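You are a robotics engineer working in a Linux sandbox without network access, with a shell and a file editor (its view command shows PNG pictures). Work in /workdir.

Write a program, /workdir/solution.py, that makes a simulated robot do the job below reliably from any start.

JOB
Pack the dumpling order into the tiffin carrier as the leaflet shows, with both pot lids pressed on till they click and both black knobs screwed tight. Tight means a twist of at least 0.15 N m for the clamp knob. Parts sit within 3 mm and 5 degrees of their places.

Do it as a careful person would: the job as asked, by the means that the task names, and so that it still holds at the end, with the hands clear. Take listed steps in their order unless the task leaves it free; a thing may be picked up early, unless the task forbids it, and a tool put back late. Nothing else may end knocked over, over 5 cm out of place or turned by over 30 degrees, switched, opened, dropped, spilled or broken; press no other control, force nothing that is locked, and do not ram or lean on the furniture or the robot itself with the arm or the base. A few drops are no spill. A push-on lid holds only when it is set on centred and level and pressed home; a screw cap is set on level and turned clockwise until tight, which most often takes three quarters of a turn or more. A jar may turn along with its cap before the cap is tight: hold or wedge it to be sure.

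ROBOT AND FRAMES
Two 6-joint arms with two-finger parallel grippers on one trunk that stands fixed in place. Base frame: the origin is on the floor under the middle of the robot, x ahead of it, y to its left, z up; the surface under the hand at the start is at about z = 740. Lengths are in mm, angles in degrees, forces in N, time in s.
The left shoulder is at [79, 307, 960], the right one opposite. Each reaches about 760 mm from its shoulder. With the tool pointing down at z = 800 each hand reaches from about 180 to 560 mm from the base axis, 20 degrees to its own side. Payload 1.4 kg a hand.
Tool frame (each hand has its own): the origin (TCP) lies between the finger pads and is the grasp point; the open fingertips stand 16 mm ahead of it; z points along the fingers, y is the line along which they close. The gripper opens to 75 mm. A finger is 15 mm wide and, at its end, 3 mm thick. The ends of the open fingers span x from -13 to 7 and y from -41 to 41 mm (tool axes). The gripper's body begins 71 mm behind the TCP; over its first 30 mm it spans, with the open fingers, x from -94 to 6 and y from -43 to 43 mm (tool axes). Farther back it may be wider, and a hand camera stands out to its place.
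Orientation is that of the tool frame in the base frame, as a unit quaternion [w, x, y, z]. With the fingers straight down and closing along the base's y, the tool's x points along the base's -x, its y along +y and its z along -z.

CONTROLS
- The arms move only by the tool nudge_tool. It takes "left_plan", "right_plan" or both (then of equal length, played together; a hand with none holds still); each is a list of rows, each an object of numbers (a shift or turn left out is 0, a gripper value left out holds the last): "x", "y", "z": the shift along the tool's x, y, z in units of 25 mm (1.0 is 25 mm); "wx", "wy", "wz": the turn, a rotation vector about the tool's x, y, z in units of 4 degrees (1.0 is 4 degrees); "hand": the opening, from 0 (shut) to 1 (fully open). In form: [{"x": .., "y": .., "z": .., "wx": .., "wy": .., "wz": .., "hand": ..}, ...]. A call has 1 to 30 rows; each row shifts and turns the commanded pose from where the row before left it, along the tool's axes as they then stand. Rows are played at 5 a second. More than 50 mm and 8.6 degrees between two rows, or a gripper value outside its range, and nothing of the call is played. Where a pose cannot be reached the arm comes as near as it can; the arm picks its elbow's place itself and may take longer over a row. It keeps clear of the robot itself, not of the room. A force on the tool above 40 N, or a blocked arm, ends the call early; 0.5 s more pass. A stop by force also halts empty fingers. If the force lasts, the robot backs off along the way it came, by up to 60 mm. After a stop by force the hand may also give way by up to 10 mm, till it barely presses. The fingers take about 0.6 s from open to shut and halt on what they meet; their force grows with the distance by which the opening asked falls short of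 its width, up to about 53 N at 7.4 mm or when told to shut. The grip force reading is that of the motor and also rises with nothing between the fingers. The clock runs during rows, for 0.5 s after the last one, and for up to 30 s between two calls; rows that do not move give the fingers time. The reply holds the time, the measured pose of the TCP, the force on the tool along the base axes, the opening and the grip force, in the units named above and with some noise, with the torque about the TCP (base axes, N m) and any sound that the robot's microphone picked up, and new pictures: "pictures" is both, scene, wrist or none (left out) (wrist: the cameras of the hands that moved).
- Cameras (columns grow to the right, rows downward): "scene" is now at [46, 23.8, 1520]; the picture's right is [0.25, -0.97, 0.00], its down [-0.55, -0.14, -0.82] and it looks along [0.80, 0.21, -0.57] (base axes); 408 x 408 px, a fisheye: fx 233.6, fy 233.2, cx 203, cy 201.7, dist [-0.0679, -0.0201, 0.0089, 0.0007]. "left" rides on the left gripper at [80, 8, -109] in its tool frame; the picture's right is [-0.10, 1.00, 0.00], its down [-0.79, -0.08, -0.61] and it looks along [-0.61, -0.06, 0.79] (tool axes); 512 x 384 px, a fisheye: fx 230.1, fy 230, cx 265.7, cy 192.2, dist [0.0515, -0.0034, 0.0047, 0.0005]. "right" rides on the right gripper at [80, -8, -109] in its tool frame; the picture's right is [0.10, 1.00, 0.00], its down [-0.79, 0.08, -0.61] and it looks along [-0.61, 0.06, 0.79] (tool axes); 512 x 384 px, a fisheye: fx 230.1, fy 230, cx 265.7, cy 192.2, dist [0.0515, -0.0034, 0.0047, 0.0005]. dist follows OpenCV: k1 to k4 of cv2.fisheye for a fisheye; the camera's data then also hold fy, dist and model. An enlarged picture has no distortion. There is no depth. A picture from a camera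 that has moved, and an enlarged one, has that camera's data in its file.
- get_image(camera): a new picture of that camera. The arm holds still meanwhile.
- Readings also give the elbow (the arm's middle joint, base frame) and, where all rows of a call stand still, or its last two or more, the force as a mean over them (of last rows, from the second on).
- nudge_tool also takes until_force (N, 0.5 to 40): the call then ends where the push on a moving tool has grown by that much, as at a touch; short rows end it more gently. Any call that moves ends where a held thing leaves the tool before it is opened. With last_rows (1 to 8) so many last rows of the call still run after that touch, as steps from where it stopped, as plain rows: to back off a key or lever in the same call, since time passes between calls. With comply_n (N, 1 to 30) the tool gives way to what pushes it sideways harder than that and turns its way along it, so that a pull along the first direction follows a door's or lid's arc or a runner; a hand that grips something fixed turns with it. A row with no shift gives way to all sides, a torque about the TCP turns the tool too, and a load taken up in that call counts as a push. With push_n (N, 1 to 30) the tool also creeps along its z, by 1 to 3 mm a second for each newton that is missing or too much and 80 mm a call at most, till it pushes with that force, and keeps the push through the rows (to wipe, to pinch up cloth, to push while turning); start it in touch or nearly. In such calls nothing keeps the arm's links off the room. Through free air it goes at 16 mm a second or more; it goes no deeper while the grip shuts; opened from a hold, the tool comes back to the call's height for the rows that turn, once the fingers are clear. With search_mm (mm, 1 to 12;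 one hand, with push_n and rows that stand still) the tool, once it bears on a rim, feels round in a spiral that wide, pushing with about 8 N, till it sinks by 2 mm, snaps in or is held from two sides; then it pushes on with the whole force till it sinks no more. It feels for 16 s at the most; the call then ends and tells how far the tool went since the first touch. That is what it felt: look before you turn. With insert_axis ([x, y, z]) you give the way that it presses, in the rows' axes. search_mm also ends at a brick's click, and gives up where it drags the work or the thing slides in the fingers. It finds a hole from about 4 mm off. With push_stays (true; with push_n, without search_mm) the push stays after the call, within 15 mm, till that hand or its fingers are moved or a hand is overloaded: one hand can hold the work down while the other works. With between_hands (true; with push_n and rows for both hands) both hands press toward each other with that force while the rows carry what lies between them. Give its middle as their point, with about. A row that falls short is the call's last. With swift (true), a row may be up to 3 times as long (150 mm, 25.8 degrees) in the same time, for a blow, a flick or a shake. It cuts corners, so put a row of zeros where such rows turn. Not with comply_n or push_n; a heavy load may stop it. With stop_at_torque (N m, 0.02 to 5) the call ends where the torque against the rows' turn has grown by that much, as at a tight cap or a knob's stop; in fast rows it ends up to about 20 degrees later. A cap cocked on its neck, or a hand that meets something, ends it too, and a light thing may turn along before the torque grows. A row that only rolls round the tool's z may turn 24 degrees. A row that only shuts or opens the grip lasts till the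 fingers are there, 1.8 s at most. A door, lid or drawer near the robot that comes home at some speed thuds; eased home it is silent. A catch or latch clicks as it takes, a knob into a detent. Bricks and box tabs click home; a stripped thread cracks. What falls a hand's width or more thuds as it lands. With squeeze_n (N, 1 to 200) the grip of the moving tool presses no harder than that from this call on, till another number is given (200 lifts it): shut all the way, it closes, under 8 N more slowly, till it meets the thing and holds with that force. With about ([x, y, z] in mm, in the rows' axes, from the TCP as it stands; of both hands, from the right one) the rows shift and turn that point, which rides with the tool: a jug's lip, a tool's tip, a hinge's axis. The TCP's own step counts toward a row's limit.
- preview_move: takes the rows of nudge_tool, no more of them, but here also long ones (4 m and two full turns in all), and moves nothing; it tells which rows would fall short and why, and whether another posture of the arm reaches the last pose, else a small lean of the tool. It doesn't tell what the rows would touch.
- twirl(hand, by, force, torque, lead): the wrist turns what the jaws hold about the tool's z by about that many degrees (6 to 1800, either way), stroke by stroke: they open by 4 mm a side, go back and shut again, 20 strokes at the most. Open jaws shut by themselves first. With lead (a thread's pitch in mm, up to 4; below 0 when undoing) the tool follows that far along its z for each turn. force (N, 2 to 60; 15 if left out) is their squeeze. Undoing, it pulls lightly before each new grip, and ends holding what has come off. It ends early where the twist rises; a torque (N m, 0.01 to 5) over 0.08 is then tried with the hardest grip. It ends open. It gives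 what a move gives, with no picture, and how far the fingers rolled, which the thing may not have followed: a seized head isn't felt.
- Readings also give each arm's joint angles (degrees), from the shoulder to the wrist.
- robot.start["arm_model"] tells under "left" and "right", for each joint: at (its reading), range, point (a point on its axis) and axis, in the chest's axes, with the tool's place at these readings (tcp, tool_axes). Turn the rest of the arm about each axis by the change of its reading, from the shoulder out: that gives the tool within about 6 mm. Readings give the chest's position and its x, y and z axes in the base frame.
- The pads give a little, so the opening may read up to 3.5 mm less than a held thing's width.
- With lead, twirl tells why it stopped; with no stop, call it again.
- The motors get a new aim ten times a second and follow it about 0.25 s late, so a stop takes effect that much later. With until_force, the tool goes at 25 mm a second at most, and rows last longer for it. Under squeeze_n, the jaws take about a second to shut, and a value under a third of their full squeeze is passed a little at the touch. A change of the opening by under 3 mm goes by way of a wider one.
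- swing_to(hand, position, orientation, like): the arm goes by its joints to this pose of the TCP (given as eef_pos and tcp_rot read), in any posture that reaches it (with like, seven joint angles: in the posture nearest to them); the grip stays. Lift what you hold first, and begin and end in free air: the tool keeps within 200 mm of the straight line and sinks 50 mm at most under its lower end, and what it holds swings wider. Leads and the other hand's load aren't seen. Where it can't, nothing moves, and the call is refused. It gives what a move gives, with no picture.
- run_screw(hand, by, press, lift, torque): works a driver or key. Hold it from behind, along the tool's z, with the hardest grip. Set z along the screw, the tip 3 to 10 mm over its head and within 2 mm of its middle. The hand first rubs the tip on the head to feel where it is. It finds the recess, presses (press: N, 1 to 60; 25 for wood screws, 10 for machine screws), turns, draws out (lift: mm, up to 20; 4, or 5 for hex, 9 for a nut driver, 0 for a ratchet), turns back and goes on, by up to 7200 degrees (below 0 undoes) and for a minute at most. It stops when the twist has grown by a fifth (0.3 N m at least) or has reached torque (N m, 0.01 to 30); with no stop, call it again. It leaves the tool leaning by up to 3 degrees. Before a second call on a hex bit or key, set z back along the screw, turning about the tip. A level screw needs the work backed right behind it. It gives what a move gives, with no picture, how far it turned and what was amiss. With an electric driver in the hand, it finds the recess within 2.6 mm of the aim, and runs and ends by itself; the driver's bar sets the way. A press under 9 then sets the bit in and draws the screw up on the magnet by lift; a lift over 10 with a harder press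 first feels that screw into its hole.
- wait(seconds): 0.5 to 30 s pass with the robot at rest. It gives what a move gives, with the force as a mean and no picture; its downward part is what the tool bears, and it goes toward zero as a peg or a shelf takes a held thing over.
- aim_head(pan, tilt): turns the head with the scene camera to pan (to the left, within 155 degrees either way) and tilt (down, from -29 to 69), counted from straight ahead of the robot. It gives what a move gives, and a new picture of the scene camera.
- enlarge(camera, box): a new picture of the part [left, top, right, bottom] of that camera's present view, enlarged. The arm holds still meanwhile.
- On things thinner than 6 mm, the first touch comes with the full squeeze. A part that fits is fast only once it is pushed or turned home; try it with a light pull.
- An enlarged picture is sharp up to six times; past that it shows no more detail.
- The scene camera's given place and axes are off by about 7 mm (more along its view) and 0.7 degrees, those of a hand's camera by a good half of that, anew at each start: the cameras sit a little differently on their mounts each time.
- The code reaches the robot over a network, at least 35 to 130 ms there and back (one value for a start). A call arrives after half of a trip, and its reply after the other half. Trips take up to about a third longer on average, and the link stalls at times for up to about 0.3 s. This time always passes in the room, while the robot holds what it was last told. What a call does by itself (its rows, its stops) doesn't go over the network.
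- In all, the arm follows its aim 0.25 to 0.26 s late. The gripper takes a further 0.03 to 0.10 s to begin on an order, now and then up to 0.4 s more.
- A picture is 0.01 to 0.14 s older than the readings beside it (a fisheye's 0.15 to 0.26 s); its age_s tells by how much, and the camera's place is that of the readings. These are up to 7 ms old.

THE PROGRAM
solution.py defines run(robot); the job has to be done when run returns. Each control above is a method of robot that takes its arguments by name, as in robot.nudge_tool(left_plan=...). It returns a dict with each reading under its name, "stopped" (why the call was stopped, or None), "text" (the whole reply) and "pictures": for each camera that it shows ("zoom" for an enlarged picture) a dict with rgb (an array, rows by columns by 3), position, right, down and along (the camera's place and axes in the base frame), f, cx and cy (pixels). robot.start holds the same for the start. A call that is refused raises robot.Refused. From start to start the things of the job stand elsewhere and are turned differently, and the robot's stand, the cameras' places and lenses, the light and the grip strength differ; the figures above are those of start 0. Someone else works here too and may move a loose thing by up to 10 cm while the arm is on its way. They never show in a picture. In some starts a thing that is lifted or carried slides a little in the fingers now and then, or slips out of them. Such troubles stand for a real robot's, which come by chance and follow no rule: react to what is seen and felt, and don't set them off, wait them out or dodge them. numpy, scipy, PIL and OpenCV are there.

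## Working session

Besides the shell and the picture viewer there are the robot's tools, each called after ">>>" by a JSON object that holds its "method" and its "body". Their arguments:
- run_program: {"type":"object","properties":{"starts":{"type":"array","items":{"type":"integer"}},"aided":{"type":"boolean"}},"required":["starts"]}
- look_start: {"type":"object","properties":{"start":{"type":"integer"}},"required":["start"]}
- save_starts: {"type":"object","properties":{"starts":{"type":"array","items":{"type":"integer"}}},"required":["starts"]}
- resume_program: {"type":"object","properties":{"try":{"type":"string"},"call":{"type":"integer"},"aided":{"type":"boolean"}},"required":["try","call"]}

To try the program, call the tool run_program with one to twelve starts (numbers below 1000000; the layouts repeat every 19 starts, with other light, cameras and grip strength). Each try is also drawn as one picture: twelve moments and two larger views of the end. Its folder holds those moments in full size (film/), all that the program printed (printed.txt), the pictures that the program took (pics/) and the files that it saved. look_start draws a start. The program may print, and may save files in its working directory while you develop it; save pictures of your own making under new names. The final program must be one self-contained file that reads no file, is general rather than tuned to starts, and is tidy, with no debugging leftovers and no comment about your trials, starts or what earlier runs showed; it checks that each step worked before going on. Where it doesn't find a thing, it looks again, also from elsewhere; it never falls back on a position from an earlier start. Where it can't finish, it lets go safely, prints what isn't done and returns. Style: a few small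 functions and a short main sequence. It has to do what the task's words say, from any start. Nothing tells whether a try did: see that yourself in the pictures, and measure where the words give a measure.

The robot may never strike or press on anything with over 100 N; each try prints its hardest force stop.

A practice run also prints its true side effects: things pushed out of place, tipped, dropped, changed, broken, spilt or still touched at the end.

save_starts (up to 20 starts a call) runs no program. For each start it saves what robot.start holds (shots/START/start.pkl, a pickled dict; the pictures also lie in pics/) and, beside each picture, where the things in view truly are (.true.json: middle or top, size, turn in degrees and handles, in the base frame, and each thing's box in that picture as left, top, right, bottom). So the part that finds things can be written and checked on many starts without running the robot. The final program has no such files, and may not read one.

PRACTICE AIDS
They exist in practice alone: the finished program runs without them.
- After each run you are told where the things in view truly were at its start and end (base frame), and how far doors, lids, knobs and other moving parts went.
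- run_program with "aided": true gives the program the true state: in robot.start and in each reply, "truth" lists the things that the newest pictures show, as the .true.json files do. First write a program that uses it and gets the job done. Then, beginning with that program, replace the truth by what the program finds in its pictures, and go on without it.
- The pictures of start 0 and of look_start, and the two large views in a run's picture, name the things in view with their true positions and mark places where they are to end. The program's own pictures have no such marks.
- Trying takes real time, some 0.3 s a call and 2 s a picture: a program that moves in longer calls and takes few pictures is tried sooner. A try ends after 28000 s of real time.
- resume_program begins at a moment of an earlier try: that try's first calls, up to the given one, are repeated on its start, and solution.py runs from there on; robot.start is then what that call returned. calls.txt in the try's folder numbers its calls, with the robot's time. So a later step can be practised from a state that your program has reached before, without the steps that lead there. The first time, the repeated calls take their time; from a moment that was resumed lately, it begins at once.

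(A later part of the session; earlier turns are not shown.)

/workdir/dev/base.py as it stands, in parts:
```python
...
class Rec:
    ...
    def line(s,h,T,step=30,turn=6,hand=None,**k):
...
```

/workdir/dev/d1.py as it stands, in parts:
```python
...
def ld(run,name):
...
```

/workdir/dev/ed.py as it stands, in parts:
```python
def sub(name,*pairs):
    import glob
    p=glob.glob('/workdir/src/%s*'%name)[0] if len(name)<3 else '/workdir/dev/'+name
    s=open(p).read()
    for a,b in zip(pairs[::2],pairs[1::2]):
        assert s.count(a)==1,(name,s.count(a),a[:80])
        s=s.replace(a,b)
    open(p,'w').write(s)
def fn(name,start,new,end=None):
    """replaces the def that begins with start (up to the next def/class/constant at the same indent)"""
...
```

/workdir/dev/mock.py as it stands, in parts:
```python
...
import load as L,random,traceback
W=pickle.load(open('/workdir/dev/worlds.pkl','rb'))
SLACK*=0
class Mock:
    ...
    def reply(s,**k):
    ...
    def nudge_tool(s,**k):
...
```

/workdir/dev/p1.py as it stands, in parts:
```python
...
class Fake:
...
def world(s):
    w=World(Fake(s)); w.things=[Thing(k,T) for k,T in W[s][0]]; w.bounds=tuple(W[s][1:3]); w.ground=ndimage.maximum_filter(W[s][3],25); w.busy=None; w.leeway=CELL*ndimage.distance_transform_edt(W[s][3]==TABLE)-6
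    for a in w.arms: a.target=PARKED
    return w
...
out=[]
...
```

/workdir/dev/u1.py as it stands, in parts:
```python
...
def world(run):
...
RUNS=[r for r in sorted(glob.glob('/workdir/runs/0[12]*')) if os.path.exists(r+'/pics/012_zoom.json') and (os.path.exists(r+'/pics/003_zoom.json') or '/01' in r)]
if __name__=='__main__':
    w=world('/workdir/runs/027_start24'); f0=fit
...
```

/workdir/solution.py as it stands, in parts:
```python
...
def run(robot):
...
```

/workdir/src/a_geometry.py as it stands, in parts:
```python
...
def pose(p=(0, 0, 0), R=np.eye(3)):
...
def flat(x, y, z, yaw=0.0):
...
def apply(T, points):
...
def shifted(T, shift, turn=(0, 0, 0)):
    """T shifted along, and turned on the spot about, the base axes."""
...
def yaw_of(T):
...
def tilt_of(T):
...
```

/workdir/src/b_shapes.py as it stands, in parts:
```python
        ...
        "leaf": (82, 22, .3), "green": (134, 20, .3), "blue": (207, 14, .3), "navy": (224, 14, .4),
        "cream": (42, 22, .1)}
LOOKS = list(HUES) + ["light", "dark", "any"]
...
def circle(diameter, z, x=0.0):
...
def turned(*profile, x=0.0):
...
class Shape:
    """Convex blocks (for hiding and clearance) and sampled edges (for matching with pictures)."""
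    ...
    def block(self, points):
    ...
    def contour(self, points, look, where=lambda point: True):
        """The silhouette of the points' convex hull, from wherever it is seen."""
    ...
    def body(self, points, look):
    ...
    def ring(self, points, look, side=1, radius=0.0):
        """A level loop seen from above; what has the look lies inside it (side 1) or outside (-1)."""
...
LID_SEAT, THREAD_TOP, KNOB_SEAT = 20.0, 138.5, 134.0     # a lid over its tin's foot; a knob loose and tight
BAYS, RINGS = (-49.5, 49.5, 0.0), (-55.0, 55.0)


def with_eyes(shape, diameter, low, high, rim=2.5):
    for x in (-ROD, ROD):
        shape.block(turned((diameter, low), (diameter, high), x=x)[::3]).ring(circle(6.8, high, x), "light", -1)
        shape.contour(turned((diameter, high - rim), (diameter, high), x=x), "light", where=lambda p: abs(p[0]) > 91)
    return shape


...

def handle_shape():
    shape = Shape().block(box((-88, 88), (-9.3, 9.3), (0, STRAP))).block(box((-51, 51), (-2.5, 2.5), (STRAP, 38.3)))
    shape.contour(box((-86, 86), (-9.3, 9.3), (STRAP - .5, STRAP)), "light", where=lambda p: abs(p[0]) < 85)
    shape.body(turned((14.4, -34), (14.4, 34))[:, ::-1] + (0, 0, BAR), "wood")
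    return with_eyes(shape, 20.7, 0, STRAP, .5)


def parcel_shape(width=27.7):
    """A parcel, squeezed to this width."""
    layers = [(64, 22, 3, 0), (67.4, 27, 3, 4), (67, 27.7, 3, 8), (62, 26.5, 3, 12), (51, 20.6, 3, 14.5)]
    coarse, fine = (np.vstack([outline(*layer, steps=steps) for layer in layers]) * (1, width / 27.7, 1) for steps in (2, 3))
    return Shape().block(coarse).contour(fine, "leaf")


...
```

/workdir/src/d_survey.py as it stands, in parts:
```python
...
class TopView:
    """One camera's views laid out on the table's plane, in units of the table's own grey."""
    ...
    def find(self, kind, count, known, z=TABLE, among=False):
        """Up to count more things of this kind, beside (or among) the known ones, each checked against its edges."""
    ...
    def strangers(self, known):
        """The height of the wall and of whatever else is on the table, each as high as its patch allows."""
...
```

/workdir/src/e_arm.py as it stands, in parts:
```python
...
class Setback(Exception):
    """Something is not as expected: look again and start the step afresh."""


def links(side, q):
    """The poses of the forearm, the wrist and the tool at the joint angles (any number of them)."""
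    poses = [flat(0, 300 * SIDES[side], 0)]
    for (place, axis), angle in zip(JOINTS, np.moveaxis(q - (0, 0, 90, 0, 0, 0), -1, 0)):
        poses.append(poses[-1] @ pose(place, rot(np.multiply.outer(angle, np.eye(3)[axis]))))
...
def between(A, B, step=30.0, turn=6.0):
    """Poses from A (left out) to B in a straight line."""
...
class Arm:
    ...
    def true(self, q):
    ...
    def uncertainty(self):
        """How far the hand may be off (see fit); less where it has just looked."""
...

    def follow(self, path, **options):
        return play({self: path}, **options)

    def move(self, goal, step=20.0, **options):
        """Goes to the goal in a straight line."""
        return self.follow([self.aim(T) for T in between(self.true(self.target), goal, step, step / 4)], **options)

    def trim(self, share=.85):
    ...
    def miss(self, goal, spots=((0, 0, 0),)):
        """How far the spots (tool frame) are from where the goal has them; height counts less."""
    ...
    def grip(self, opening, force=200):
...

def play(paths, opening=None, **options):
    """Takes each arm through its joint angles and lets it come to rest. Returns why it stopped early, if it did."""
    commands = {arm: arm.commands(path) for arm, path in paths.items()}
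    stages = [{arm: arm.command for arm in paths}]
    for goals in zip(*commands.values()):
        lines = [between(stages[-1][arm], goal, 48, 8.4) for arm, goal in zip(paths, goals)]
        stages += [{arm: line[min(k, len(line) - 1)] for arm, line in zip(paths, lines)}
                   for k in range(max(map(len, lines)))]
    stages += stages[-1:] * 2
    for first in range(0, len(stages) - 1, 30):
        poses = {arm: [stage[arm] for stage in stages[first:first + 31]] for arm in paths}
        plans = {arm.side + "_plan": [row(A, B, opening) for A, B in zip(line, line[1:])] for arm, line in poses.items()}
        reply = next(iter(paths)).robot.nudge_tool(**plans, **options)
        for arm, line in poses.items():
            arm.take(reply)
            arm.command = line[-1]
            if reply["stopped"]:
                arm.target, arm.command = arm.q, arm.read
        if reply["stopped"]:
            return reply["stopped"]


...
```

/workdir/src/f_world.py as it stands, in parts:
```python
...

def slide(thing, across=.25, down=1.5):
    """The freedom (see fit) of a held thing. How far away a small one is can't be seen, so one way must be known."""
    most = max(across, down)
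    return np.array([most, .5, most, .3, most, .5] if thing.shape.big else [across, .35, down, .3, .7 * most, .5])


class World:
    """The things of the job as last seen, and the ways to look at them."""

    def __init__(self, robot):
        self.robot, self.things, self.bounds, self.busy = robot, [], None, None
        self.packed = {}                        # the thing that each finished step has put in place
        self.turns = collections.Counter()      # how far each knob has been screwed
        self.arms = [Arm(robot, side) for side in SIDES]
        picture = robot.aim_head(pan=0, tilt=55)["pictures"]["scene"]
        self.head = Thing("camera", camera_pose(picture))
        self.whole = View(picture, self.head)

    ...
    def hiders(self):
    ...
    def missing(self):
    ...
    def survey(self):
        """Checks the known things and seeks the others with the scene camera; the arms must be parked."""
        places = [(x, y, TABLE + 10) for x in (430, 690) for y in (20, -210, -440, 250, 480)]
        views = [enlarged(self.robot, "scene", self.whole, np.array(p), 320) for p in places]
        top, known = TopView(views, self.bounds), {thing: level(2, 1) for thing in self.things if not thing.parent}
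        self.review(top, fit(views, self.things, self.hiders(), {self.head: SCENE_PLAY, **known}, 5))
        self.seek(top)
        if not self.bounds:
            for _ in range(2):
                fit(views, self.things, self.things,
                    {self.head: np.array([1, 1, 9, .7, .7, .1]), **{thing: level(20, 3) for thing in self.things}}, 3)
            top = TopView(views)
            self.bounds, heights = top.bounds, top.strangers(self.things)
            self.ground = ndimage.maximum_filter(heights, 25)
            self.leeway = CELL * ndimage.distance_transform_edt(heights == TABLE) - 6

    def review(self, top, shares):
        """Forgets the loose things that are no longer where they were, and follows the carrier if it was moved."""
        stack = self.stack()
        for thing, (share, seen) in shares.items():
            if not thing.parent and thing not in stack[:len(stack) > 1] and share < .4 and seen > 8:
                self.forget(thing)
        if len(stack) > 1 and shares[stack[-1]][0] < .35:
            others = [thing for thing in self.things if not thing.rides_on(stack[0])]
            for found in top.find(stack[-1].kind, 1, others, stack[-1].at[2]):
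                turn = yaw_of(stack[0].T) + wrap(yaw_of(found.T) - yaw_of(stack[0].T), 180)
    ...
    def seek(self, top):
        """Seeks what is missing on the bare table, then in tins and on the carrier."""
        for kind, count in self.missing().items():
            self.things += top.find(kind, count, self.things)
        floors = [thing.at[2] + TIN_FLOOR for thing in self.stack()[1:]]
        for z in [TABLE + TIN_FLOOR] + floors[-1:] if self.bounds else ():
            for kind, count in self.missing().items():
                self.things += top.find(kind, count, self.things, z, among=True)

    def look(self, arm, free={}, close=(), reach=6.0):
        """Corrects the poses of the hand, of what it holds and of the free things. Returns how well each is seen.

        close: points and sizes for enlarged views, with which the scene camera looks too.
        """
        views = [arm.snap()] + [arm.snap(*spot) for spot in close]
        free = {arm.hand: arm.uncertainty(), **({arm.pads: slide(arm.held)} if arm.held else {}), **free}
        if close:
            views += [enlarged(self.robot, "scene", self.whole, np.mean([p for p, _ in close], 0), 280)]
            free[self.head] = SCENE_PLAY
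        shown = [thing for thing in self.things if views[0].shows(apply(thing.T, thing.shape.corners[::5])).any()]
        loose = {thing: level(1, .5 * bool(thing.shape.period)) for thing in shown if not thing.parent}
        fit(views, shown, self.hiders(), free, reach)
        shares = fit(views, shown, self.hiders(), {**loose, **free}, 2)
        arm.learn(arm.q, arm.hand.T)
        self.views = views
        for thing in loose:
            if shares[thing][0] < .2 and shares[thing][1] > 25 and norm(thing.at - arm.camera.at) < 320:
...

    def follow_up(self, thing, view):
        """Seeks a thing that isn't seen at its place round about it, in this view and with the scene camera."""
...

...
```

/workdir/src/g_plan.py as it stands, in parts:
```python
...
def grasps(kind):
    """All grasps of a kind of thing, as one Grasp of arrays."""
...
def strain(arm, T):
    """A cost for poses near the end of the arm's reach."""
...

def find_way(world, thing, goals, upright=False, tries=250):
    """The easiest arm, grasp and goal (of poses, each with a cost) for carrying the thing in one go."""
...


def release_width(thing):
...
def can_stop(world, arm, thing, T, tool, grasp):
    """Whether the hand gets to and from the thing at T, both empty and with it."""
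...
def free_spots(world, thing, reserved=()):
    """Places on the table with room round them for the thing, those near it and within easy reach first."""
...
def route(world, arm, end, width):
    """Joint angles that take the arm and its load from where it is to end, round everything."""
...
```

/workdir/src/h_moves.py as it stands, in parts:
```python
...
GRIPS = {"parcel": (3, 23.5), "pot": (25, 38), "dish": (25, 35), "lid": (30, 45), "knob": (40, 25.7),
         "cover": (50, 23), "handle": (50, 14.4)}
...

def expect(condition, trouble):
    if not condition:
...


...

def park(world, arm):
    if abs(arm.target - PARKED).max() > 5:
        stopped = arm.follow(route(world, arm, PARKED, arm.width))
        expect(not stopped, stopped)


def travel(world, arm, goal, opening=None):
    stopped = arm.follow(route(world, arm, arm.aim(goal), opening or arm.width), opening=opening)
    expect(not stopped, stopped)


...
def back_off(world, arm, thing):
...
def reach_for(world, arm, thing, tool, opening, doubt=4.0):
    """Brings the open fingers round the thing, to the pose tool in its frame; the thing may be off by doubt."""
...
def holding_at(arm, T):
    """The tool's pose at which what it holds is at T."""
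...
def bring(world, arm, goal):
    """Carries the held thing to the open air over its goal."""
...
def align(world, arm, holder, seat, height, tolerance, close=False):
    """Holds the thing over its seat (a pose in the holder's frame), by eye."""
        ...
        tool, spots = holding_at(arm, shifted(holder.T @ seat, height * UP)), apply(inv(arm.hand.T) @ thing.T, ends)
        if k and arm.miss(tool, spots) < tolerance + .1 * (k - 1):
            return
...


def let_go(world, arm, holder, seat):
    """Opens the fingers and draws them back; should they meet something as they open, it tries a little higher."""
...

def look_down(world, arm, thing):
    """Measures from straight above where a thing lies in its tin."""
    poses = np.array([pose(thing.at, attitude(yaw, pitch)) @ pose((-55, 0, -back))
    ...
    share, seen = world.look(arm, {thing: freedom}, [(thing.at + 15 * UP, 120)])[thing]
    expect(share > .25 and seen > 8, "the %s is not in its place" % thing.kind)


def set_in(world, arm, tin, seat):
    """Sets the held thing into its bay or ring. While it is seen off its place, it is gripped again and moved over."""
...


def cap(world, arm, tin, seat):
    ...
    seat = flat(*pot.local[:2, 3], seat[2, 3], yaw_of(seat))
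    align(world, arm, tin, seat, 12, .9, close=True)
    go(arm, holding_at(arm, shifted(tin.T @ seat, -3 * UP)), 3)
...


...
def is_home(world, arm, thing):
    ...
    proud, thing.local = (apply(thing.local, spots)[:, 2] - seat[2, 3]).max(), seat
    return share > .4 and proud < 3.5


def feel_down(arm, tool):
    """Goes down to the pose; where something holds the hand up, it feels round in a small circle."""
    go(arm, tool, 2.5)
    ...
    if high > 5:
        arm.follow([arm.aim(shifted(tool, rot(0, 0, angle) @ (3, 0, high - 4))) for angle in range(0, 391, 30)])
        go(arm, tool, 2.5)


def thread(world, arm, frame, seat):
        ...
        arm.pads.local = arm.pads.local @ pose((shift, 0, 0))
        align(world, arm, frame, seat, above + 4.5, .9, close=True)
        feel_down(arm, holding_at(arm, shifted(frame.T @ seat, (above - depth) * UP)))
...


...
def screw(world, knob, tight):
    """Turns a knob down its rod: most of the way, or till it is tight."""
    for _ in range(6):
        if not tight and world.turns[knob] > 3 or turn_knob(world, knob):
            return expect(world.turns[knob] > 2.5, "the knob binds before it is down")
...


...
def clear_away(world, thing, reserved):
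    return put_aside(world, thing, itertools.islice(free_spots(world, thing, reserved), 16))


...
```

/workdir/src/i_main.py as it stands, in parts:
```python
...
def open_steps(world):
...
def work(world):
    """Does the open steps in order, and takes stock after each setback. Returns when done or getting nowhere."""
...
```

```bash
cd /workdir/dev; cat > /tmp/e1.py <<'EOF'
import sys; sys.path.insert(0,'/workdir/dev')
from ed import *
# shapes
sub('b','''        "cream": (42, 22, .1)}''','''        "cream": (42, 22, .1), "shaded leaf": (110, 45, .15)}''',
'BAYS, RINGS = (-49.5, 49.5, 0.0)','BAYS, RINGS = (-50.0, 50.0, 0.0)',
'contour(fine, "leaf")','contour(fine, "shaded leaf")')
fn('b','def with_eyes','''
def with_eyes(shape, diameter, low, high, rim=2.5, hole=6.8, look="light"):
    for x in (-ROD, ROD):
        shape.block(turned((diameter, low), (diameter, high), x=x)[::3]).ring(circle(hole, high, x), look, -1)
        shape.contour(turned((diameter, high - rim), (diameter, high), x=x), look, where=lambda p: abs(p[0]) > 91)
    return shape
''')
fn('b','def handle_shape','''
def handle_shape():
    shape = Shape().block(box((-88, 88), (-8.8, 8.8), (0, STRAP))).block(box((-51, 51), (-2.5, 2.5), (STRAP, 38.3)))
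    shape.contour(box((-86, 86), (-8.8, 8.8), (STRAP - .3, STRAP)), "any", where=lambda p: abs(p[0]) < 85)
    shape.body(turned((14.4, -34), (14.4, 34))[:, ::-1] + (0, 0, BAR), "wood")
    return with_eyes(shape, 21.1, 0, STRAP, rim=.3, hole=8.8, look="any")
''')
# arm: any stop is a setback
sub('e','''    """Something is not as expected: look again and start the step afresh."""
''','''    """Something is not as expected: look again and start the step afresh."""


def expect(condition, trouble):
    if not condition:
        raise Setback(trouble)
''',
'''    def follow(self, path, **options):
        return play({self: path}, **options)

    def move(self, goal, step=20.0, **options):
        """Goes to the goal in a straight line."""
        return self.follow([self.aim(T) for T in between(self.true(self.target), goal, step, step / 4)], **options)
''','''    def follow(self, path, opening=None):
        play({self: path}, opening)

    def go(self, goal, step=20.0):
        """Goes to the goal in a straight line."""
        self.follow([self.aim(T) for T in between(self.true(self.target), goal, step, step / 4)])
        expect(self.miss(goal) < 35, "the %s hand is blocked" % self.side)
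''',
'''def play(paths, opening=None, **options):
    """Takes each arm through its joint angles and lets it come to rest. Returns why it stopped early, if it did."""''',
'''def play(paths, opening=None):
    """Takes each arm through its joint angles and lets it come to rest."""''',
'nudge_tool(**plans, **options)','nudge_tool(**plans)',
'''        if reply["stopped"]:
            return reply["stopped"]
''','''        expect(not reply["stopped"], reply["stopped"])
''')
import re,glob
for f in ('h','i'):
    p=glob.glob('/workdir/src/%s*'%f)[0]; s=open(p).read()
    if f=='h':
        a=s.index('def expect('); b=s.index('def park(')
        s=s[:a]+s[b:]
    s=s.replace('go(arm, ','arm.go('); s=s.replace('let_arm.go(','let_go(arm, ')
    open(p,'w').write(s)
fn('h','def park','''
def park(world, arm):
    if abs(arm.target - PARKED).max() > 5:
        arm.follow(route(world, arm, PARKED, arm.width))
''')
fn('h','def travel','''
def travel(world, arm, goal, opening=None):
    arm.follow(route(world, arm, arm.aim(goal), opening or arm.width), opening)
''')
# world
fn('f','def slide','''
def slide(thing, across=.25, down=1.5):
    """The freedom (see fit) of a held thing. How far away a small one is can't be seen, so one way must be known."""
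    most = max(across, down)
    if thing.kind == "handle":      # its round bar can roll between the fingers
        return np.array([most, .5, most, 2, .7 * most, .5])
    return np.array([most, .5, most, .3, most, .5] if thing.shape.big else [across, .35, down, .3, .7 * most, .5])
''')
sub('f','''        self.packed = {} ''','''        self.first = None                       # the first top view, kept till every part in it is known
        self.packed = {} ''',
'''            top = TopView(views)
            self.bounds, heights = top.bounds, top.strangers(self.things)
            self.ground = ndimage.maximum_filter(heights, 25)
            self.leeway = CELL * ndimage.distance_transform_edt(heights == TABLE) - 6
''','''                top = TopView(views)
                self.seek(top)
            self.bounds, self.first = top.bounds, top
            self.chart()

    def chart(self):
        """Maps the wall and whatever on the table is not a known part."""
        if self.first:
            heights = self.first.strangers(self.things)
            self.ground = ndimage.maximum_filter(heights, 25)
            self.leeway = CELL * ndimage.distance_transform_edt(heights == TABLE) - 6
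        if not self.missing():
            self.first = None
''',
'''                self.things += top.find(kind, count, self.things, z, among=True)
''','''                self.things += top.find(kind, count, self.things, z, among=True)
        self.chart()
''',
'''        free = {arm.hand: arm.uncertainty(), **({arm.pads: slide(arm.held)} if arm.held else {}), **free}
''','''        free = {arm.hand: arm.uncertainty(), **({arm.pads: slide(arm.held)} if arm.held else {}), **free}
        if arm.held:
            self.find_in_hand(arm, views[0])
''',
'''    def follow_up(self''','''    def find_in_hand(self, arm, view):
        """Seeks a held thing that isn't seen well at its place farther across and along the fingers."""
        start, best, mark = arm.pads.local, arm.pads.local, None
        for x, z in ((0, 0), (7, 0), (-7, 0), (14, 0), (-14, 0), (0, 7)):
            arm.pads.local = start @ pose((x, 0, z))
            share, seen = fit([view], [arm.held], self.hiders(), {arm.pads: slide(arm.held, 2, 2)}, 4)[arm.held]
            if mark is None:
                mark = share + .1
                if share > .65 or seen < 8:
                    break
            elif share > mark and seen > 8:
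                best, mark = arm.pads.local, share
        arm.pads.local = best

    def follow_up(self''')
# planner
fn('g','def find_way','''
def likeness(poses, T):
    """1 for poses that are the same as T, falling to 0 for those that are some cm or 30 degrees from it."""
    return np.exp(-(((poses - T)[..., :3, :] * (2, 2, 2, 1 / 40)) ** 2).sum((-1, -2)))


def find_way(world, thing, goals, upright=False, tries=250):
    """The easiest arm, grasp and goal (of poses, each with a cost) for carrying the thing in one go."""
    family, start = grasps(thing.kind), thing.T
    poses, extra = map(np.array, zip(*goals))
    tools = poses @ family.hold[:, None]
    exact = poses[0, 2, 3] > TABLE + 1 and not thing.shape.big      # a steep hand can't see well how it holds these
    usable = tilt_of(family.hold) > 180 - (1 if upright else 90 if not exact else 22 if thing.kind == "parcel" else 31)
    if thing.parent:
        usable &= abs(family.pick - family.hold).max((1, 2)) < 1e-6
    costs = np.full((len(world.arms), *tools.shape[:2]), np.inf)
    for table, arm in zip(costs, world.arms):
        first = family.cost + strain(arm, start @ family.pick) + .3 * (arm is not world.busy)
        rows = np.isfinite(first) & usable
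        table[rows] = first[rows, None] + extra + strain(arm, tools[rows])
    order, picks = costs.copy(), set()      # what is like something that didn't fit is tried later
    for _ in range(tries):
        a, g, k = np.unravel_index(order.argmin(), order.shape)
        if np.isinf(order[a, g, k]):
            return None
        arm, grasp = world.arms[a], Grasp(*(column[g] for column in family))
        if (a, g) not in picks and not can_stop(world, arm, thing, start, grasp.pick, grasp):
            order[a] += .3 * likeness(family.pick, grasp.pick)[:, None]
            order[a, g] = np.inf
        elif can_stop(world, arm, thing, poses[k], grasp.hold, grasp._replace(opening=release_width(thing))):
            return Way(arm, grasp, k, costs[a, g, k])
        else:
            like = likeness(tools, tools[g, k])
            order[a] += .3 * like / (1.001 - like) + .05 * (norm(poses[:, :3, 3] - poses[k, :3, 3], axis=1) < 1)
            order[a, g, k] = np.inf
            picks.add((a, g))
''')
# moves
fn('h','def set_in','''
def draw_over(world, arm, thing, hold, place):
    """Grips a thing that lies off its place in a tin and draws it over, without lifting it."""
    width = release_width(thing)
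    hold = shifted(hold, max(5.5 - apply(hold, box((-7, 7), (-width / 2, width / 2), [16]))[:, 2].min(), 0) * UP)
    with contextlib.suppress(Setback):
        reach_for(world, arm, thing, hold, width + 3, doubt=0)
        goal = thing.parent.T @ place @ hold @ pose(apply(inv(thing.T @ hold), arm.hand.at) * (1, 0, 1))
        arm.grip(0, GRIPS[thing.kind][0])
        for _ in range(4):
            if arm.miss(goal, ((-25, 0, 0), (25, 0, 0))) > .8:
                arm.go(shifted(arm.true(arm.target), *np.split(.8 * gap(arm.hand.T, goal), 2)))
        thing.local = place
    arm.grip(width)
    back_off(world, arm, thing)


def set_in(world, arm, tin, seat):
    """Sets the held thing into its bay or ring, and draws it over while it is seen off its place."""
    thing, place = arm.held, flat(*seat[:3, 3], yaw_of(seat))
    bring(world, arm, tin.T @ seat)
    align(world, arm, tin, seat, 10, 1.1)
    arm.go(holding_at(arm, shifted(tin.T @ seat, -UP)), 4)
    tool = inv(tin.T) @ arm.hand.T
    let_go(world, arm, tin, place)
    off = look_down(world, arm, thing, place)
    hold = inv(thing.local) @ tool
    for _ in range(3):
        if 2 < off < 7:
            draw_over(world, arm, thing, hold, place)
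            off = look_down(world, arm, thing, place)
    expect(off < 7, "the %s is off its place" % thing.kind)
    if off > 3:
        print("Not quite done: a %s lies %.1f mm off its place in the %s" % (thing.kind, off, tin.kind))
''')
sub('h','''def look_down(world, arm, thing):
    """Measures from straight above where a thing lies in its tin."""''','''def look_down(world, arm, thing, place):
    """Measures from straight above how far a thing lies off its place in its tin; 5 degrees count as 3 mm."""''',
'''    expect(share > .25 and seen > 8, "the %s is not in its place" % thing.kind)
''','''    expect(share > .25 and seen > 8, "the %s is not in its place" % thing.kind)
    error = gap(place, thing.local)
    return max(norm(error[:2]), .6 * abs(error[5]))
''',
'tolerance + .1 * (k - 1)','tolerance + .2 * (k - 1)',
'align(world, arm, tin, seat, 12, .9, close=True)','align(world, arm, tin, seat, 12, 1, close=True)',
'above + 4.5, .9, close=True)','above + 4.5, 1.2 if thing.shape.big else .9, close=True)',
'proud < 3.5','proud < 5',
'''        arm.follow([arm.aim(shifted(tool, rot(0, 0, angle) @ (3, 0, high - 4))) for angle in range(0, 391, 30)])
''','''        arm.follow([arm.aim(shifted(tool, rot(0, 0, angle) @ (3, 0, high - 4), 1.5 * np.sin(np.radians(1.5 * angle)) * UP))
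                    for angle in range(0, 721, 30)])
''','it feels round in a small circle.','it feels round in small circles, twisting a little.',
'''    for _ in range(6):
        if not tight''','''    for _ in range(10):
        if not tight''','free_spots(world, thing, reserved), 16','free_spots(world, thing, reserved), 24')
EOF
python3 /tmp/e1.py; cd ..; grep -n "go(" src/h_moves.py src/i_main.py | head -60; grep -n "\.move(\|[^._]go(" src/*.py dev/xp.py dev/mock.py dev/exp.py
```

```text
src/h_moves.py:30:    arm.go(backed(arm.hand.T, way_out(world, arm, arm.hand.T, arm.width, thing) or 56), 9)
src/h_moves.py:50:    arm.go(thing.T @ tool, 7)
src/h_moves.py:80:    arm.go(shifted(tool, up * UP), 10)
src/h_moves.py:137:def let_go(world, arm, holder, seat):
src/h_moves.py:144:        arm.go(shifted(arm.true(arm.target), 2.5 * UP))
src/h_moves.py:156:    arm.go(holding_at(arm, spot), 4)
src/h_moves.py:157:    let_go(world, arm, ROOM, spot)
src/h_moves.py:187:                arm.go(shifted(arm.true(arm.target), *np.split(.8 * gap(arm.hand.T, goal), 2)))
src/h_moves.py:198:    arm.go(holding_at(arm, shifted(tin.T @ seat, -UP)), 4)
src/h_moves.py:200:    let_go(world, arm, tin, place)
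src/h_moves.py:220:    arm.go(holding_at(arm, shifted(tin.T @ seat, -3 * UP)), 3)
src/h_moves.py:221:    let_go(world, arm, tin, seat)
src/h_moves.py:228:                arm.go(backed(lid.T @ top, -depth), 4)
src/h_moves.py:229:        arm.go(backed(lid.T @ top, 60), 9)
src/h_moves.py:253:    arm.go(tool, 2.5)
src/h_moves.py:258:        arm.go(tool, 2.5)
src/h_moves.py:275:        arm.go(shifted(arm.hand.T, 14 * UP), 5)
src/h_moves.py:279:        arm.go(holding_at(arm, shifted(frame.T @ seat, height * UP)), 5)
src/h_moves.py:281:    arm.go(holding_at(arm, shifted(frame.T @ seat, -2.5 * UP)), 4)
src/h_moves.py:282:    let_go(world, arm, frame, seat)
src/h_moves.py:334:    arm.go(thing.T @ hook, 5)
src/h_moves.py:335:    arm.go(shifted(thing.T @ hook, stroke), 7)
src/h_moves.py:337:    arm.go(shifted(arm.hand.T, 40 * UP), 7)
src/i_main.py:70:    arm.go(shifted(arm.hand.T, (clearance_over(world, arm, thing.T) or 20) * UP), 6)
src/i_main.py:91:            arm.go(backed(arm.hand.T, 40), 8)
src/e_arm.py:156:    def go(self, goal, step=20.0):
```

```bash
cd /workdir/dev; export OMP_NUM_THREADS=1 OPENBLAS_NUM_THREADS=1; cat > u8.py <<'EOF'
from u1 import *
def one(run):
    try:
        w=world(run); t0=time.time(); w.survey()
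    except Exception as e: print(run[-14:],'ERR',repr(e)[:80]); return
    print(run[-14:],len(w.things),w.missing(),fmt(w.bounds),'%.0fs'%(time.time()-t0),'ground',int((w.ground[:, :500]>TABLE).sum()),flush=True)
if __name__=='__main__':
    import multiprocessing
    multiprocessing.Pool(2).map(one,RUNS,1)
EOF
timeout 560 python3 u8.py
```

```text
uns/010_start1 19 {} [377.5 605.2] 10s ground 52463
uns/010_start0 19 {} [380.5 493.6] 10s ground 37276
ns/010_start10 19 {} [374.0 597.2] 9s ground 49643
ns/010_start11 19 {} [364.5 663.2] 10s ground 59792
uns/010_start2 19 {} [327.0 503.2] 11s ground 47574
uns/010_start3 19 {} [366.5 655.2] 10s ground 56927
uns/010_start5 19 {} [323.0 545.2] 10s ground 55060
uns/010_start4 19 {} [367.0 507.2] 12s ground 43200
uns/010_start6 19 {} [412.0 538.0] 11s ground 38447
uns/010_start7 19 {} [321.0 595.2] 13s ground 64332
uns/010_start8 19 {} [317.5 626.0] 10s ground 66572
uns/010_start9 19 {} [378.0 647.2] 9s ground 58011
ns/011_start12 19 {} [319.5 545.2] 10s ground 60279
ns/011_start13 19 {} [415.5 538.8] 12s ground 37832
ns/011_start14 19 {} [316.0 547.2] 10s ground 58984
ns/011_start15 19 {} [379.0 599.2] 9s ground 53330
ns/011_start16 19 {} [378.0 492.0] 10s ground 39353
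ns/011_start17 19 {} [276.0 545.2] 10s ground 67737
ns/011_start18 19 {} [414.0 645.6] 10s ground 46111
ns/014_start13 4 {'blue tin': 1, 'yellow tin': 1, 'red tin': 1, 'cover': 1, 'parcel': 5, 'pot': 2, 'lid': 1, 'handle': 1, 'frame': 1, 'knob': 1} [429.5 538.4] 29s ground 42435
uns/017_start7 3 {'blue tin': 1, 'yellow tin': 1, 'red tin': 1, 'cover': 1, 'parcel': 5, 'pot': 2, 'dish': 1, 'lid': 1, 'handle': 1, 'frame': 1, 'knob': 1} [414.9 574.4] 29s ground 43202
ns/018_start10 19 {} [376.0 599.2] 11s ground 49224
ns/018_start13 19 {} [414.0 539.2] 12s ground 38434
uns/018_start2 19 {} [327.0 503.2] 11s ground 47423
uns/018_start7 19 {} [321.0 595.2] 13s ground 64138
ns/019_start10 19 {} [376.0 599.2] 10s ground 49260
ns/019_start13 19 {} [415.5 540.8] 12s ground 38423
uns/019_start2 19 {} [327.0 503.2] 10s ground 47461
ns/021_start10 19 {} [376.0 599.2] 10s ground 49213
ns/021_start13 19 {} [415.5 540.8] 12s ground 38279
uns/021_start2 19 {} [327.0 503.2] 11s ground 47088
uns/021_start7 19 {} [321.0 595.2] 12s ground 64009
ns/024_start13 19 {} [414.0 540.0] 12s ground 38454
ns/024_start16 19 {} [380.0 493.2] 9s ground 38871
ns/024_start18 19 {} [416.0 647.2] 9s ground 46739
uns/024_start6 19 {} [414.0 537.6] 12s ground 39205
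uns/025_start0 19 {} [377.5 493.6] 10s ground 35633
ns/025_start13 19 {} [415.5 540.8] 12s ground 38435
ns/025_start16 19 {} [380.0 493.2] 9s ground 38895
uns/025_start6 19 {} [412.0 537.6] 11s ground 39567
uns/026_start0 19 {} [377.5 493.6] 10s ground 35530
ns/026_start13 19 {} [414.0 539.2] 12s ground 38411
ns/026_start16 19 {} [380.0 493.2] 10s ground 38860
uns/026_start6 19 {} [414.0 537.6] 12s ground 39191
ns/027_start20 19 {} [370.0 601.2] 9s ground 51696
ns/027_start21 19 {} [331.5 501.2] 9s ground 43324
ns/027_start24 19 {} [321.5 540.8] 15s ground 54449
ns/027_start30 19 {} [370.0 642.4] 9s ground 55729
```

```bash
cd /workdir/dev; export OMP_NUM_THREADS=1 OPENBLAS_NUM_THREADS=1; grep -v "^\[\|arrive" ../runs/027_start30/log.txt | head -30; ls ../runs/027_start30/*.pkl; sed -i 's/w.busy=None; w.leeway/w.busy=None; w.first=None; w.leeway/' p1.py; timeout 500 python3 p1.py | cut -c1-420
```

```text
-- pick parcel [461.6 140.1 740.0 4.4] left cost 0.0 tilt 0 [0.0 0.0 23.5]
   width 24.8
    let go [46] hand [394.9 217.6 761.4] F [0.0, -0.5, 0.1] M [-0.01, -0.01, -0.02] w 24.8 [394.4 215.4 740.4] tilt 0.3
-- lies parcel [394.1 215.4 740.0 -90.0] world [394.1 215.4 740.0 -90.0]
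-- pick parcel [471.0 209.5 740.0 1.8] left cost 0.0 tilt 0 [0.0 0.0 23.5]
   width 22.8
    let go [61] hand [500.9 285.1 762.9] F [-0.2, 0.1, 0.0] M [-0.03, 0.04, -0.01] w 22.4 [500.9 288.2 740.8] tilt 0.4
-- lies parcel [499.8 288.2 740.0 90.1] world [499.8 288.2 740.0 90.1]
-- pick pot [475.5 87.5 740.0 0.4] right cost 2.0 tilt 30 [-5.5 0.0 26.4]
   width 36.8
    let go [82] hand [435.1 -201.2 763.6] F [0.0, 0.0, -0.1] M [-0.04, 0.0, -0.03] w 36.8 [444.1 -203.9 740.9] tilt 0.4
-- lies pot [444.0 -205.1 740.0 -15.0] world [444.0 -205.1 740.0 -15.0]
-- pick pot [445.4 -54.6 740.0 0.6] right cost 0.0 tilt 0 [0.0 0.0 25.0]
   width 36.8
    let go [99] hand [502.5 -311.6 766.1] F [-0.7, 0.0, 0.8] M [0.0, -0.01, 0.0] w 36.8 [502.7 -312.5 741.2] tilt 0.1
-- lies pot [502.6 -313.4 740.0 -75.0] world [502.6 -313.4 740.0 -75.0]
-- pick dish [434.3 26.9 740.0 -0.0] right cost 0.0 tilt 0 [0.0 0.0 25.0]
   width 33.6
    let go [116] hand [432.8 -359.5 763.4] F [0.1, 0.2, 1.7] M [0.01, 0.0, 0.01] w 33.6 [431.9 -360.1 741.7] tilt 0.1
-- lies dish [432.0 -360.1 740.0 -75.0] world [432.0 -360.1 740.0 -75.0]
Setback [119] the frame's way can't be cleared ['fetch_frame']
Setback [133] the frame's way can't be cleared ['fetch_frame']
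Setback [145] the frame's way can't be cleared ['fetch_frame']
Setback [157] the frame's way can't be cleared ['fetch_frame']
Setback [169] the frame's way can't be cleared ['fetch_frame']
Setback [181] the frame's way can't be cleared ['fetch_frame']
Setback [193] the frame's way can't be cleared ['fetch_frame']
Setback [205] the frame's way can't be cleared ['fetch_frame']
! open [0, 1, 2, 3, 4, 5, 6, 7, 8, 9, 10, 11, 12, 13, 14, 15, 16, 17, 18, 19, 20]
t=283 calls 207
../runs/027_start30/calls.pkl
../runs/027_start30/end.pkl
../runs/027_start30/fetch_133.pkl
../runs/027_start30/fetch_145.pkl
../runs/027_start30/fetch_157.pkl
../runs/027_start30/fetch_169.pkl
../runs/027_start30/fetch_181.pkl
../runs/027_start30/fetch_193.pkl
../runs/027_start30/fetch_205.pkl
../runs/027_start30/fetch_30.pkl
../runs/027_start30/ready.pkl
../runs/027_start30/stock_119.pkl
../runs/027_start30/stock_133.pkl
../runs/027_start30/stock_145.pkl
../runs/027_start30/stock_157.pkl
../runs/027_start30/stock_169.pkl
../runs/027_start30/stock_181.pkl
../runs/027_start30/stock_193.pkl
s1 par:l0.0(t0) ->[429.5 192 45] pot:r0.0(t0) ->[501.5 -276 105] pot:r0.3(t0) ->[501.5 -348 120] lid:r0.0(t0) ->[441.5 -396 0] kno:l0.0(t0) ->[501.5 228 0] kno:l0.0(t0) ->[477.5 492 -105] 
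    blu:l1.4(t28) par:l0.0(t0) par:l1.0(t0) par:l0.0(t0) yel:r0.8(t20) par:l1.0(t0) par:l1.0(t20) par:l1.0(t20) red:l0.0(t0) dis:r0.0(t0) pot:r0.0(t0) pot:r1.3(t20) lid:r0.0(t0) lid:r1.3(t20) **near cov:r7.4(t45) ->[525.5 -240 0] cov:r0.4(t10) han:l1.5(t56) kno:l2.0(t30) kno:l0.0(t0) screw l screw r screw l 0 12s
s2 par:l0.0(t0) ->[385 288 180] par:r0.0(t0) ->[505 -180 0] pot:r0.0(t0) ->[397 -348 -90] lid:l0.0(t0) ->[445 348 0] kno:r0.0(t0) ->[433 -240 30] 
    blu:l1.4(t28) par:l0.2(t10) par:l0.2(t10) par:l0.0(t0) yel:r0.8(t20) par:l0.2(t10) par:r1.0(t0) par:l0.0(t0) red:l0.0(t0) dis:r0.0(t0) pot:r0.0(t0) pot:r0.0(t0) lid:l0.0(t0) lid:r0.0(t0) cov:r5.5(t38) han:r1.7(t50) kno:r0.0(t0) kno:l1.0(t10) screw l screw r screw l 0 7s
s3 par:l0.0(t0) ->[477.5 372 0] par:l0.0(t0) ->[489.5 276 -135] pot:r0.0(t0) ->[513.5 -240 165] pot:r1.3(t20) ->[501.5 -312 -75] lid:l0.0(t0) ->[477.5 504 0] kno:r0.0(t0) ->[417.5 -336 -60] 
    blu:l1.6(t20) par:l0.0(t0) par:l0.2(t10) par:l0.0(t0) yel:r0.8(t20) par:l0.0(t0) par:l1.0(t0) par:l0.0(t0) red:l1.3(t32) dis:r0.0(t0) pot:r0.7(t10) pot:r0.0(t0) lid:l0.0(t0) lid:r0.0(t0) cov:r4.6(t45) han:l1.8(t50) kno:r0.0(t0) kno:l0.0(t0) screw l screw r screw l 0 7s
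s0 par:l0.0(t0) ->[463.5 180 0] par:r0.0(t0) ->[451.5 -384 0] pot:r0.0(t0) ->[487.5 -240 135] kno:r1.5(t20) ->[511.5 -432 0] kno:r0.0(t0) ->[511.5 -168 105] 
    **near red:l0.4(t10) ->[535.5 24 90] **near blu:l5.7(t52) ->[595.5 228 105] blu:l0.8(t20) par:l0.0(t0) par:r0.0(t0) par:l0.0(t0) yel:r0.8(t20) par:l1.0(t0) par:l1.0(t20) **near par:l6.0(t45) ->[511.5 180 0] par:l0.0(t0) red:l2.7(t45) dis:r0.0(t0) pot:r0.0(t0) pot:r1.3(t20) lid:r0.0(t0) lid:r1.3(t20) cov:r6.0(t45) han:r1.6(t56) kno:r0.0(t0) kno:r2.0(t30) screw l screw r screw l 0 28s
s4 par:l0.0(t0) ->[428 384 0] par:l0.4(t10) ->[464 156 0] par:r0.0(t0) ->[428 -252 0] pot:r0.0(t0) ->[440 -324 -45] kno:l0.2(t0) ->[500 348 165] kno:r0.0(t0) ->[476 -144 -30] 
    blu:l1.4(t28) par:r0.2(t10) par:l0.2(t10) par:l0.0(t0) yel:r0.8(t20) par:l0.0(t0) par:l1.0(t0) par:l1.0(t20) red:l0.0(t0) dis:r0.0(t0) pot:r0.0(t0) pot:r0.7(t10) lid:r0.0(t0) lid:r0.7(t10) cov:r8.2(t45) han:l1.7(t50) kno:r0.0(t0) kno:l0.0(t0) screw l screw r screw l 0 8s
s5 par:l0.0(t0) ->[389 180 180] par:r0.4(t10) ->[389 -348 0] pot:r0.0(t0) ->[521 -372 -105] kno:l0.0(t0) ->[425 228 -60] kno:r0.0(t0) ->[401 -228 -75] 
    blu:l1.0(t22) par:r0.2(t10) par:l0.2(t10) par:l0.0(t0) yel:r0.8(t20) par:l0.0(t0) par:l0.2(t10) **near par:l3.1(t38) ->[425 444 45] par:l1.0(t20) red:l0.0(t0) dis:r0.0(t0) pot:r0.0(t0) **near pot:r3.3(t49) ->[485 108 75] pot:l0.0(t0) lid:r0.0(t0) lid:r0.0(t0) cov:r3.5(t30) han:l0.5(t32) kno:r0.0(t0) kno:l0.0(t0) screw l screw r screw l 0 34s
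s6 par:r2.3(t30) ->[485 -192 0] pot:r0.0(t0) ->[461 -336 165] pot:r0.0(t0) ->[533 -240 -135] kno:l0.3(t0) ->[545 180 -165] kno:r0.0(t0) ->[473 -480 -75] 
    **near blu:l4.1(t39) ->[581 36 90] blu:l0.6(t14) par:r1.0(t0) par:l1.4(t10) par:l0.4(t10) yel:r0.9(t20) par:l1.0(t20) par:l1.4(t10) par:l1.1(t20) red:l0.6(t14) dis:r0.0(t0) pot:r0.0(t0) pot:r1.3(t20) lid:r0.0(t0) lid:r1.3(t20) **near **rake cover [724.4 -240.4 89.6] r t46 room 22 off [0.2 -32.1 4.5] stroke [-130.0 -0.0 -0.0] cov:r2.5(t20) han:l4.3(t73) kno:r0.0(t0) kno:l0.7(t10) screw l screw r screw l 0 29s
s7 par:r0.0(t0) ->[425 -228 45] par:l0.0(t0) ->[353 192 90] pot:r0.0(t0) ->[449 -300 -60] dis:r0.0(t0) ->[377 -300 -75] lid:r0.0(t0) ->[389 -372 -75] kno:r0.0(t0) ->[437 -156 150] 
    blu:l1.0(t22) par:r0.2(t10) par:l0.2(t10) par:l0.0(t0) yel:r0.8(t20) par:l1.0(t0) par:l1.5(t10) par:l1.0(t20) red:l0.0(t0) dis:r0.0(t0) pot:r0.0(t0) pot:r0.0(t0) lid:r0.0(t0) lid:r0.0(t0) cov:r6.4(t38) han:l0.9(t40) kno:r0.0(t0) kno:l0.0(t0) screw l screw r screw l 0 8s
s8 par:l0.0(t0) ->[462 504 -135] pot:r0.0(t0) ->[414 -252 -60] lid:r0.0(t0) ->[366 -312 -75] kno:r0.0(t0) ->[414 -144 105] 
    blu:l1.0(t22) par:l0.2(t10) par:l0.2(t10) par:l0.0(t0) yel:r0.8(t20) par:l0.2(t10) par:l0.2(t10) par:l1.3(t0) red:l0.0(t0) dis:r0.0(t0) pot:r1.3(t20) pot:r0.0(t0) lid:r0.7(t10) lid:r0.0(t0) cov:r4.4(t38) han:l0.8(t40) kno:r0.0(t0) kno:l0.0(t0) screw l screw r screw l 0 8s
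s9 par:l0.0(t0) ->[435 192 -135] pot:r0.2(t0) ->[471 -300 -90] pot:r0.0(t0) ->[447 -168 120] dis:r0.0(t0) ->[423 -348 30] lid:r0.0(t0) ->[435 -408 -90] kno:l0.1(t0) ->[519 312 -30] 
    blu:l1.4(t28) par:l1.0(t0) par:l0.0(t0) par:l0.0(t0) yel:r0.8(t20) par:l1.0(t0) par:l2.0(t20) par:l0.4(t10) red:l0.0(t0) dis:r0.0(t0) pot:r0.0(t0) pot:r1.3(t20) lid:r0.0(t0) lid:r0.7(t10) **near cov:r9.8(t45) ->[507 -156 30] cov:r0.4(t10) han:l0.8(t40) kno:l2.0(t30) kno:l0.0(t0) screw l screw r screw l 0 12s
s10 par:l0.0(t0) ->[419 228 45] par:l0.0(t0) ->[491 264 90] pot:l0.0(t0) ->[455 192 45] lid:r0.0(t0) ->[479 -276 45] kno:r1.3(t20) ->[527 -324 -90] kno:l0.0(t0) ->[407 300 -105] 
    blu:l2.4(t30) par:l0.0(t0) par:l0.2(t10) par:l0.0(t0) yel:r0.8(t20) par:l0.0(t0) par:r0.0(t0) **near par:l1.7(t20) ->[491 480 90] par:l0.4(t10) red:l0.0(t0) dis:r0.0(t0) pot:r0.0(t0) pot:l0.0(t0) lid:r0.0(t0) lid:r0.7(t10) cov:r7.1(t45) han:l1.1(t48) kno:r0.0(t0) kno:l0.0(t0) screw l screw r screw l 0 12s
s11 par:l0.0(t0) ->[489.5 300 90] pot:l0.0(t0) ->[405.5 180 -120] pot:r0.0(t0) ->[441.5 -192 -45] dis:r0.0(t0) ->[501.5 -288 180] lid:r0.0(t0) ->[429.5 -348 0] kno:r2.0(t30) ->[525.5 -348 -150] 
    blu:l3.3(t22) par:l0.0(t0) par:l0.2(t10) par:l0.0(t0) yel:r0.8(t20) par:l0.0(t0) par:l1.0(t0) par:l3.4(t20) red:l0.0(t0) dis:r0.0(t0) pot:r0.0(t0) pot:l0.0(t0) lid:r0.0(t0) lid:r0.7(t10) **near **rake cover [679.3 -91.6 87.5] r t40 room 20 off [6.5 -29.5 4.5] stroke [-98.5 -17.4 -0.0] cov:r2.5(t30) han:l1.1(t48) kno:r1.3(t20) **near kno:l2.5(t38) ->[513.5 180 0] kno:l0.0(t0) screw l screw r screw l 0 13s
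s12 par:l0.0(t0) ->[376.5 408 180] pot:r0.0(t0) ->[424.5 -168 -30] pot:l0.0(t0) ->[460.5 156 -165] kno:r0.0(t0) ->[460.5 -132 45] kno:r0.0(t0) ->[448.5 -360 30] 
    blu:l1.4(t33) par:r0.6(t10) par:l0.2(t10) par:l0.0(t0) yel:r0.8(t20) par:l1.2(t10) par:l0.2(t10) **near par:l4.1(t45) ->[496.5 456 0] par:l0.0(t0) red:l0.0(t0) dis:r0.0(t0) pot:r0.0(t0) pot:l0.0(t0) lid:r0.0(t0) lid:r0.0(t0) cov:r4.6(t30) han:l1.1(t35) kno:r0.0(t0) kno:r1.3(t20) screw l screw r screw l 0 23s
s13 par:r2.0(t30) ->[491 -384 0] pot:r1.0(t10) ->[527 -192 -15] lid:r0.0(t0) ->[467 -168 30] kno:r0.0(t0) ->[527 -252 -135] kno:r0.0(t0) ->[479 -444 45] 
    blu:l2.2(t36) par:l0.4(t10) par:r0.4(t10) par:l0.4(t10) yel:r1.0(t22) par:l1.4(t10) par:l1.4(t10) par:l3.7(t10) red:l0.4(t10) dis:r0.0(t0) pot:r0.0(t0) pot:r1.3(t20) lid:r0.0(t0) lid:r1.3(t20) **near **rake cover [738.5 -252.7 90.3] r t52 room 20 off [-0.2 -36.3 4.5] stroke [-130.0 -0.0 -0.0] cov:r3.4(t30) han:l2.6(t55) kno:r0.0(t0) kno:r2.0(t30) screw l screw r screw l 0 12s
s14 par:r0.0(t0) ->[435 -384 45] pot:r0.0(t0) ->[411 -264 -30] pot:r0.0(t0) ->[507 -396 -15] lid:l0.0(t0) ->[459 444 -15] kno:l0.0(t0) ->[483 144 30] 
    blu:l1.7(t28) par:l0.0(t0) par:l0.2(t10) par:l0.0(t0) yel:r0.8(t20) par:r0.2(t10) par:l0.2(t10) par:l0.0(t0) red:l0.0(t0) dis:r0.0(t0) pot:r0.0(t0) pot:r0.0(t0) lid:r0.0(t0) lid:l0.0(t0) cov:r4.4(t38) han:l1.1(t48) kno:r0.0(t0) kno:l0.0(t0) screw l screw r screw l 0 6s
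s15 par:l0.0(t0) ->[424 204 45] par:l0.0(t0) ->[448 360 180] pot:r2.0(t30) ->[448 -264 -15] lid:r0.0(t0) ->[460 -336 165] kno:l0.0(t0) ->[496 240 -105] 
    **near blu:l2.6(t45) ->[532 96 90] blu:l0.8(t20) par:l0.0(t0) par:l0.2(t10) par:l0.0(t0) yel:r0.8(t20) par:l1.0(t20) par:l4.4(t10) **near par:l6.1(t38) ->[508 180 0] par:l0.0(t0) red:l0.0(t0) dis:r0.0(t0) pot:r0.0(t0) pot:r1.8(t20) lid:r0.0(t0) lid:r1.3(t20) cov:r6.1(t38) han:l1.8(t50) kno:r0.0(t0) kno:l0.0(t0) screw l screw r screw l 0 19s
s16 par:l0.0(t0) ->[471 192 90] par:l0.4(t10) ->[495 384 -90] par:l0.0(t0) ->[423 396 180] pot:r0.0(t0) ->[423 -168 45] pot:r0.0(t0) ->[519 -168 -165] kno:r0.0(t0) ->[459 -372 -165] 
    blu:l2.6(t30) par:l0.0(t0) par:l1.0(t0) par:l0.0(t0) yel:r0.8(t20) par:l1.0(t0) par:l3.4(t20) **near **rake parcel [664.5 28.0 90.5] l t40 room 15 off [-5.4 -29.3 4.5] stroke [-68.9 12.2 0.0] **near par:l4.4(t38) ->[447 156 180] par:l0.0(t0) red:l0.0(t0) dis:r0.0(t0) pot:r0.0(t0) pot:r1.3(t20) lid:r0.0(t0) lid:r0.7(t10) **near cov:r8.5(t45) ->[531 -300 -75] cov:r0.4(t10) han:l2.1(t57) kno:r0.0(t0) kno:l0.0(t0) sc
s17 par:l0.0(t0) ->[377 384 180] pot:l0.0(t0) ->[317 84 -30] 
    blu:l0.8(t20) par:l0.0(t0) par:l1.0(t0) par:l0.0(t0) yel:r0.8(t20) par:l1.0(t0) par:l1.4(t10) par:l1.3(t0) red:l0.0(t0) dis:r0.0(t0) pot:l0.0(t0) pot:r0.0(t0) lid:l0.3(t0) lid:r0.0(t0) cov:r6.1(t38) han:l1.1(t35) kno:r0.0(t0) kno:r2.0(t30) screw l screw r screw l 0 9s
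s18 par:l0.0(t0) ->[496 228 0] pot:r2.5(t38) ->[484 -276 -45] pot:r0.0(t0) ->[496 -348 -150] kno:l0.0(t0) ->[532 348 90] kno:r0.2(t0) ->[448 -144 -135] 
    blu:l2.2(t36) par:l1.0(t0) par:l1.0(t0) par:l0.4(t10) yel:r1.4(t33) par:l1.0(t0) par:l1.4(t10) **near par:l3.1(t38) ->[484 504 0] par:l0.4(t10) red:l0.0(t0) dis:r1.3(t20) pot:r0.0(t0) pot:r2.0(t30) lid:r0.0(t0) lid:r2.0(t30) **near **rake cover [758.8 -149.8 93.8] r t57 room 17 off [-16.4 -21.1 4.5] stroke [-130.0 -0.0 -0.0] cov:r5.0(t30) han:l2.1(t57) kno:r0.7(t10) kno:l0.0(t0) screw l screw r screw l 0 13s
```

```bash
cd /workdir/dev; export OMP_NUM_THREADS=1 OPENBLAS_NUM_THREADS=1; cat > p2.py <<'EOF'
from p1 import *
from d1 import ld
def from_ckpt(run,name):
    w=ld(run,name); w.first=None
    for t in w.things: t.shape=SHAPES[t.kind]
    for a in w.arms: a.parts[0].shape,a.parts[1].shape=FOREARM_SHAPE,WRIST_SHAPE
    class R: Refused=Fake.Refused
    w.robot=R; return w
def sim2(arg):
    w=from_ckpt(*arg); t0=time.time(); out[:]=[arg[0]]; work(w)
    print(*[o for o in out if o.startswith(('**','!!','0'))],len(open_steps(w)),'%.0fs'%(time.time()-t0),flush=True)
if __name__=='__main__':
    import multiprocessing
    multiprocessing.Pool(2).map(sim2,[('027_start30','fetch_133'),('027_start30','ready'),('027_start20','ready'),('027_start21','ready'),('026_start0','ready'),('026_start13','ready'),('026_start16','ready'),('026_start6','ready'),('024_start18','ready')],1)
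EOF
timeout 500 python3 p2.py | cut -c1-420
```

```text
027_start30 **near **rake cover [685.1 -111.8 87.2] r t40 room 16 off [12.6 -30.0 4.5] stroke [-122.2 -44.5 -0.0] **near 0 13s
027_start30 **near **rake cover [685.3 -112.2 86.8] r t40 room 18 off [12.8 -29.9 4.5] stroke [-122.2 -44.5 -0.0] **near 0 14s
027_start21 0 7s
027_start20 **near 0 12s
026_start13 **near **rake cover [734.0 -256.8 89.8] r t57 room 17 off [0.1 -41.3 4.5] stroke [-130.0 -0.0 -0.0] 0 11s
026_start0 **near **near **near 0 26s
026_start16 **near **rake parcel [669.6 28.0 90.3] l t40 room 11 off [-8.1 -21.9 4.5] stroke [-94.0 34.2 0.0] **near 0 14s
024_start18 **near **near **rake cover [755.0 -149.7 93.6] r t57 room 13 off [-1.3 -21.1 4.5] stroke [-130.0 -0.0 -0.0] 0 13s
026_start6 **near **near !!Setback: the red tin is out of reach **near !!Setback: the red tin is out of reach **near !!Setback: the red tin is out of reach **near !!Setback: the red tin is out of reach **near !!Setback: the red tin is out of reach **near !!Setback: the red tin is out of reach **near !!Setback: the red tin is out of reach **near !!Setback: the red tin is out of reach 13 165s
```

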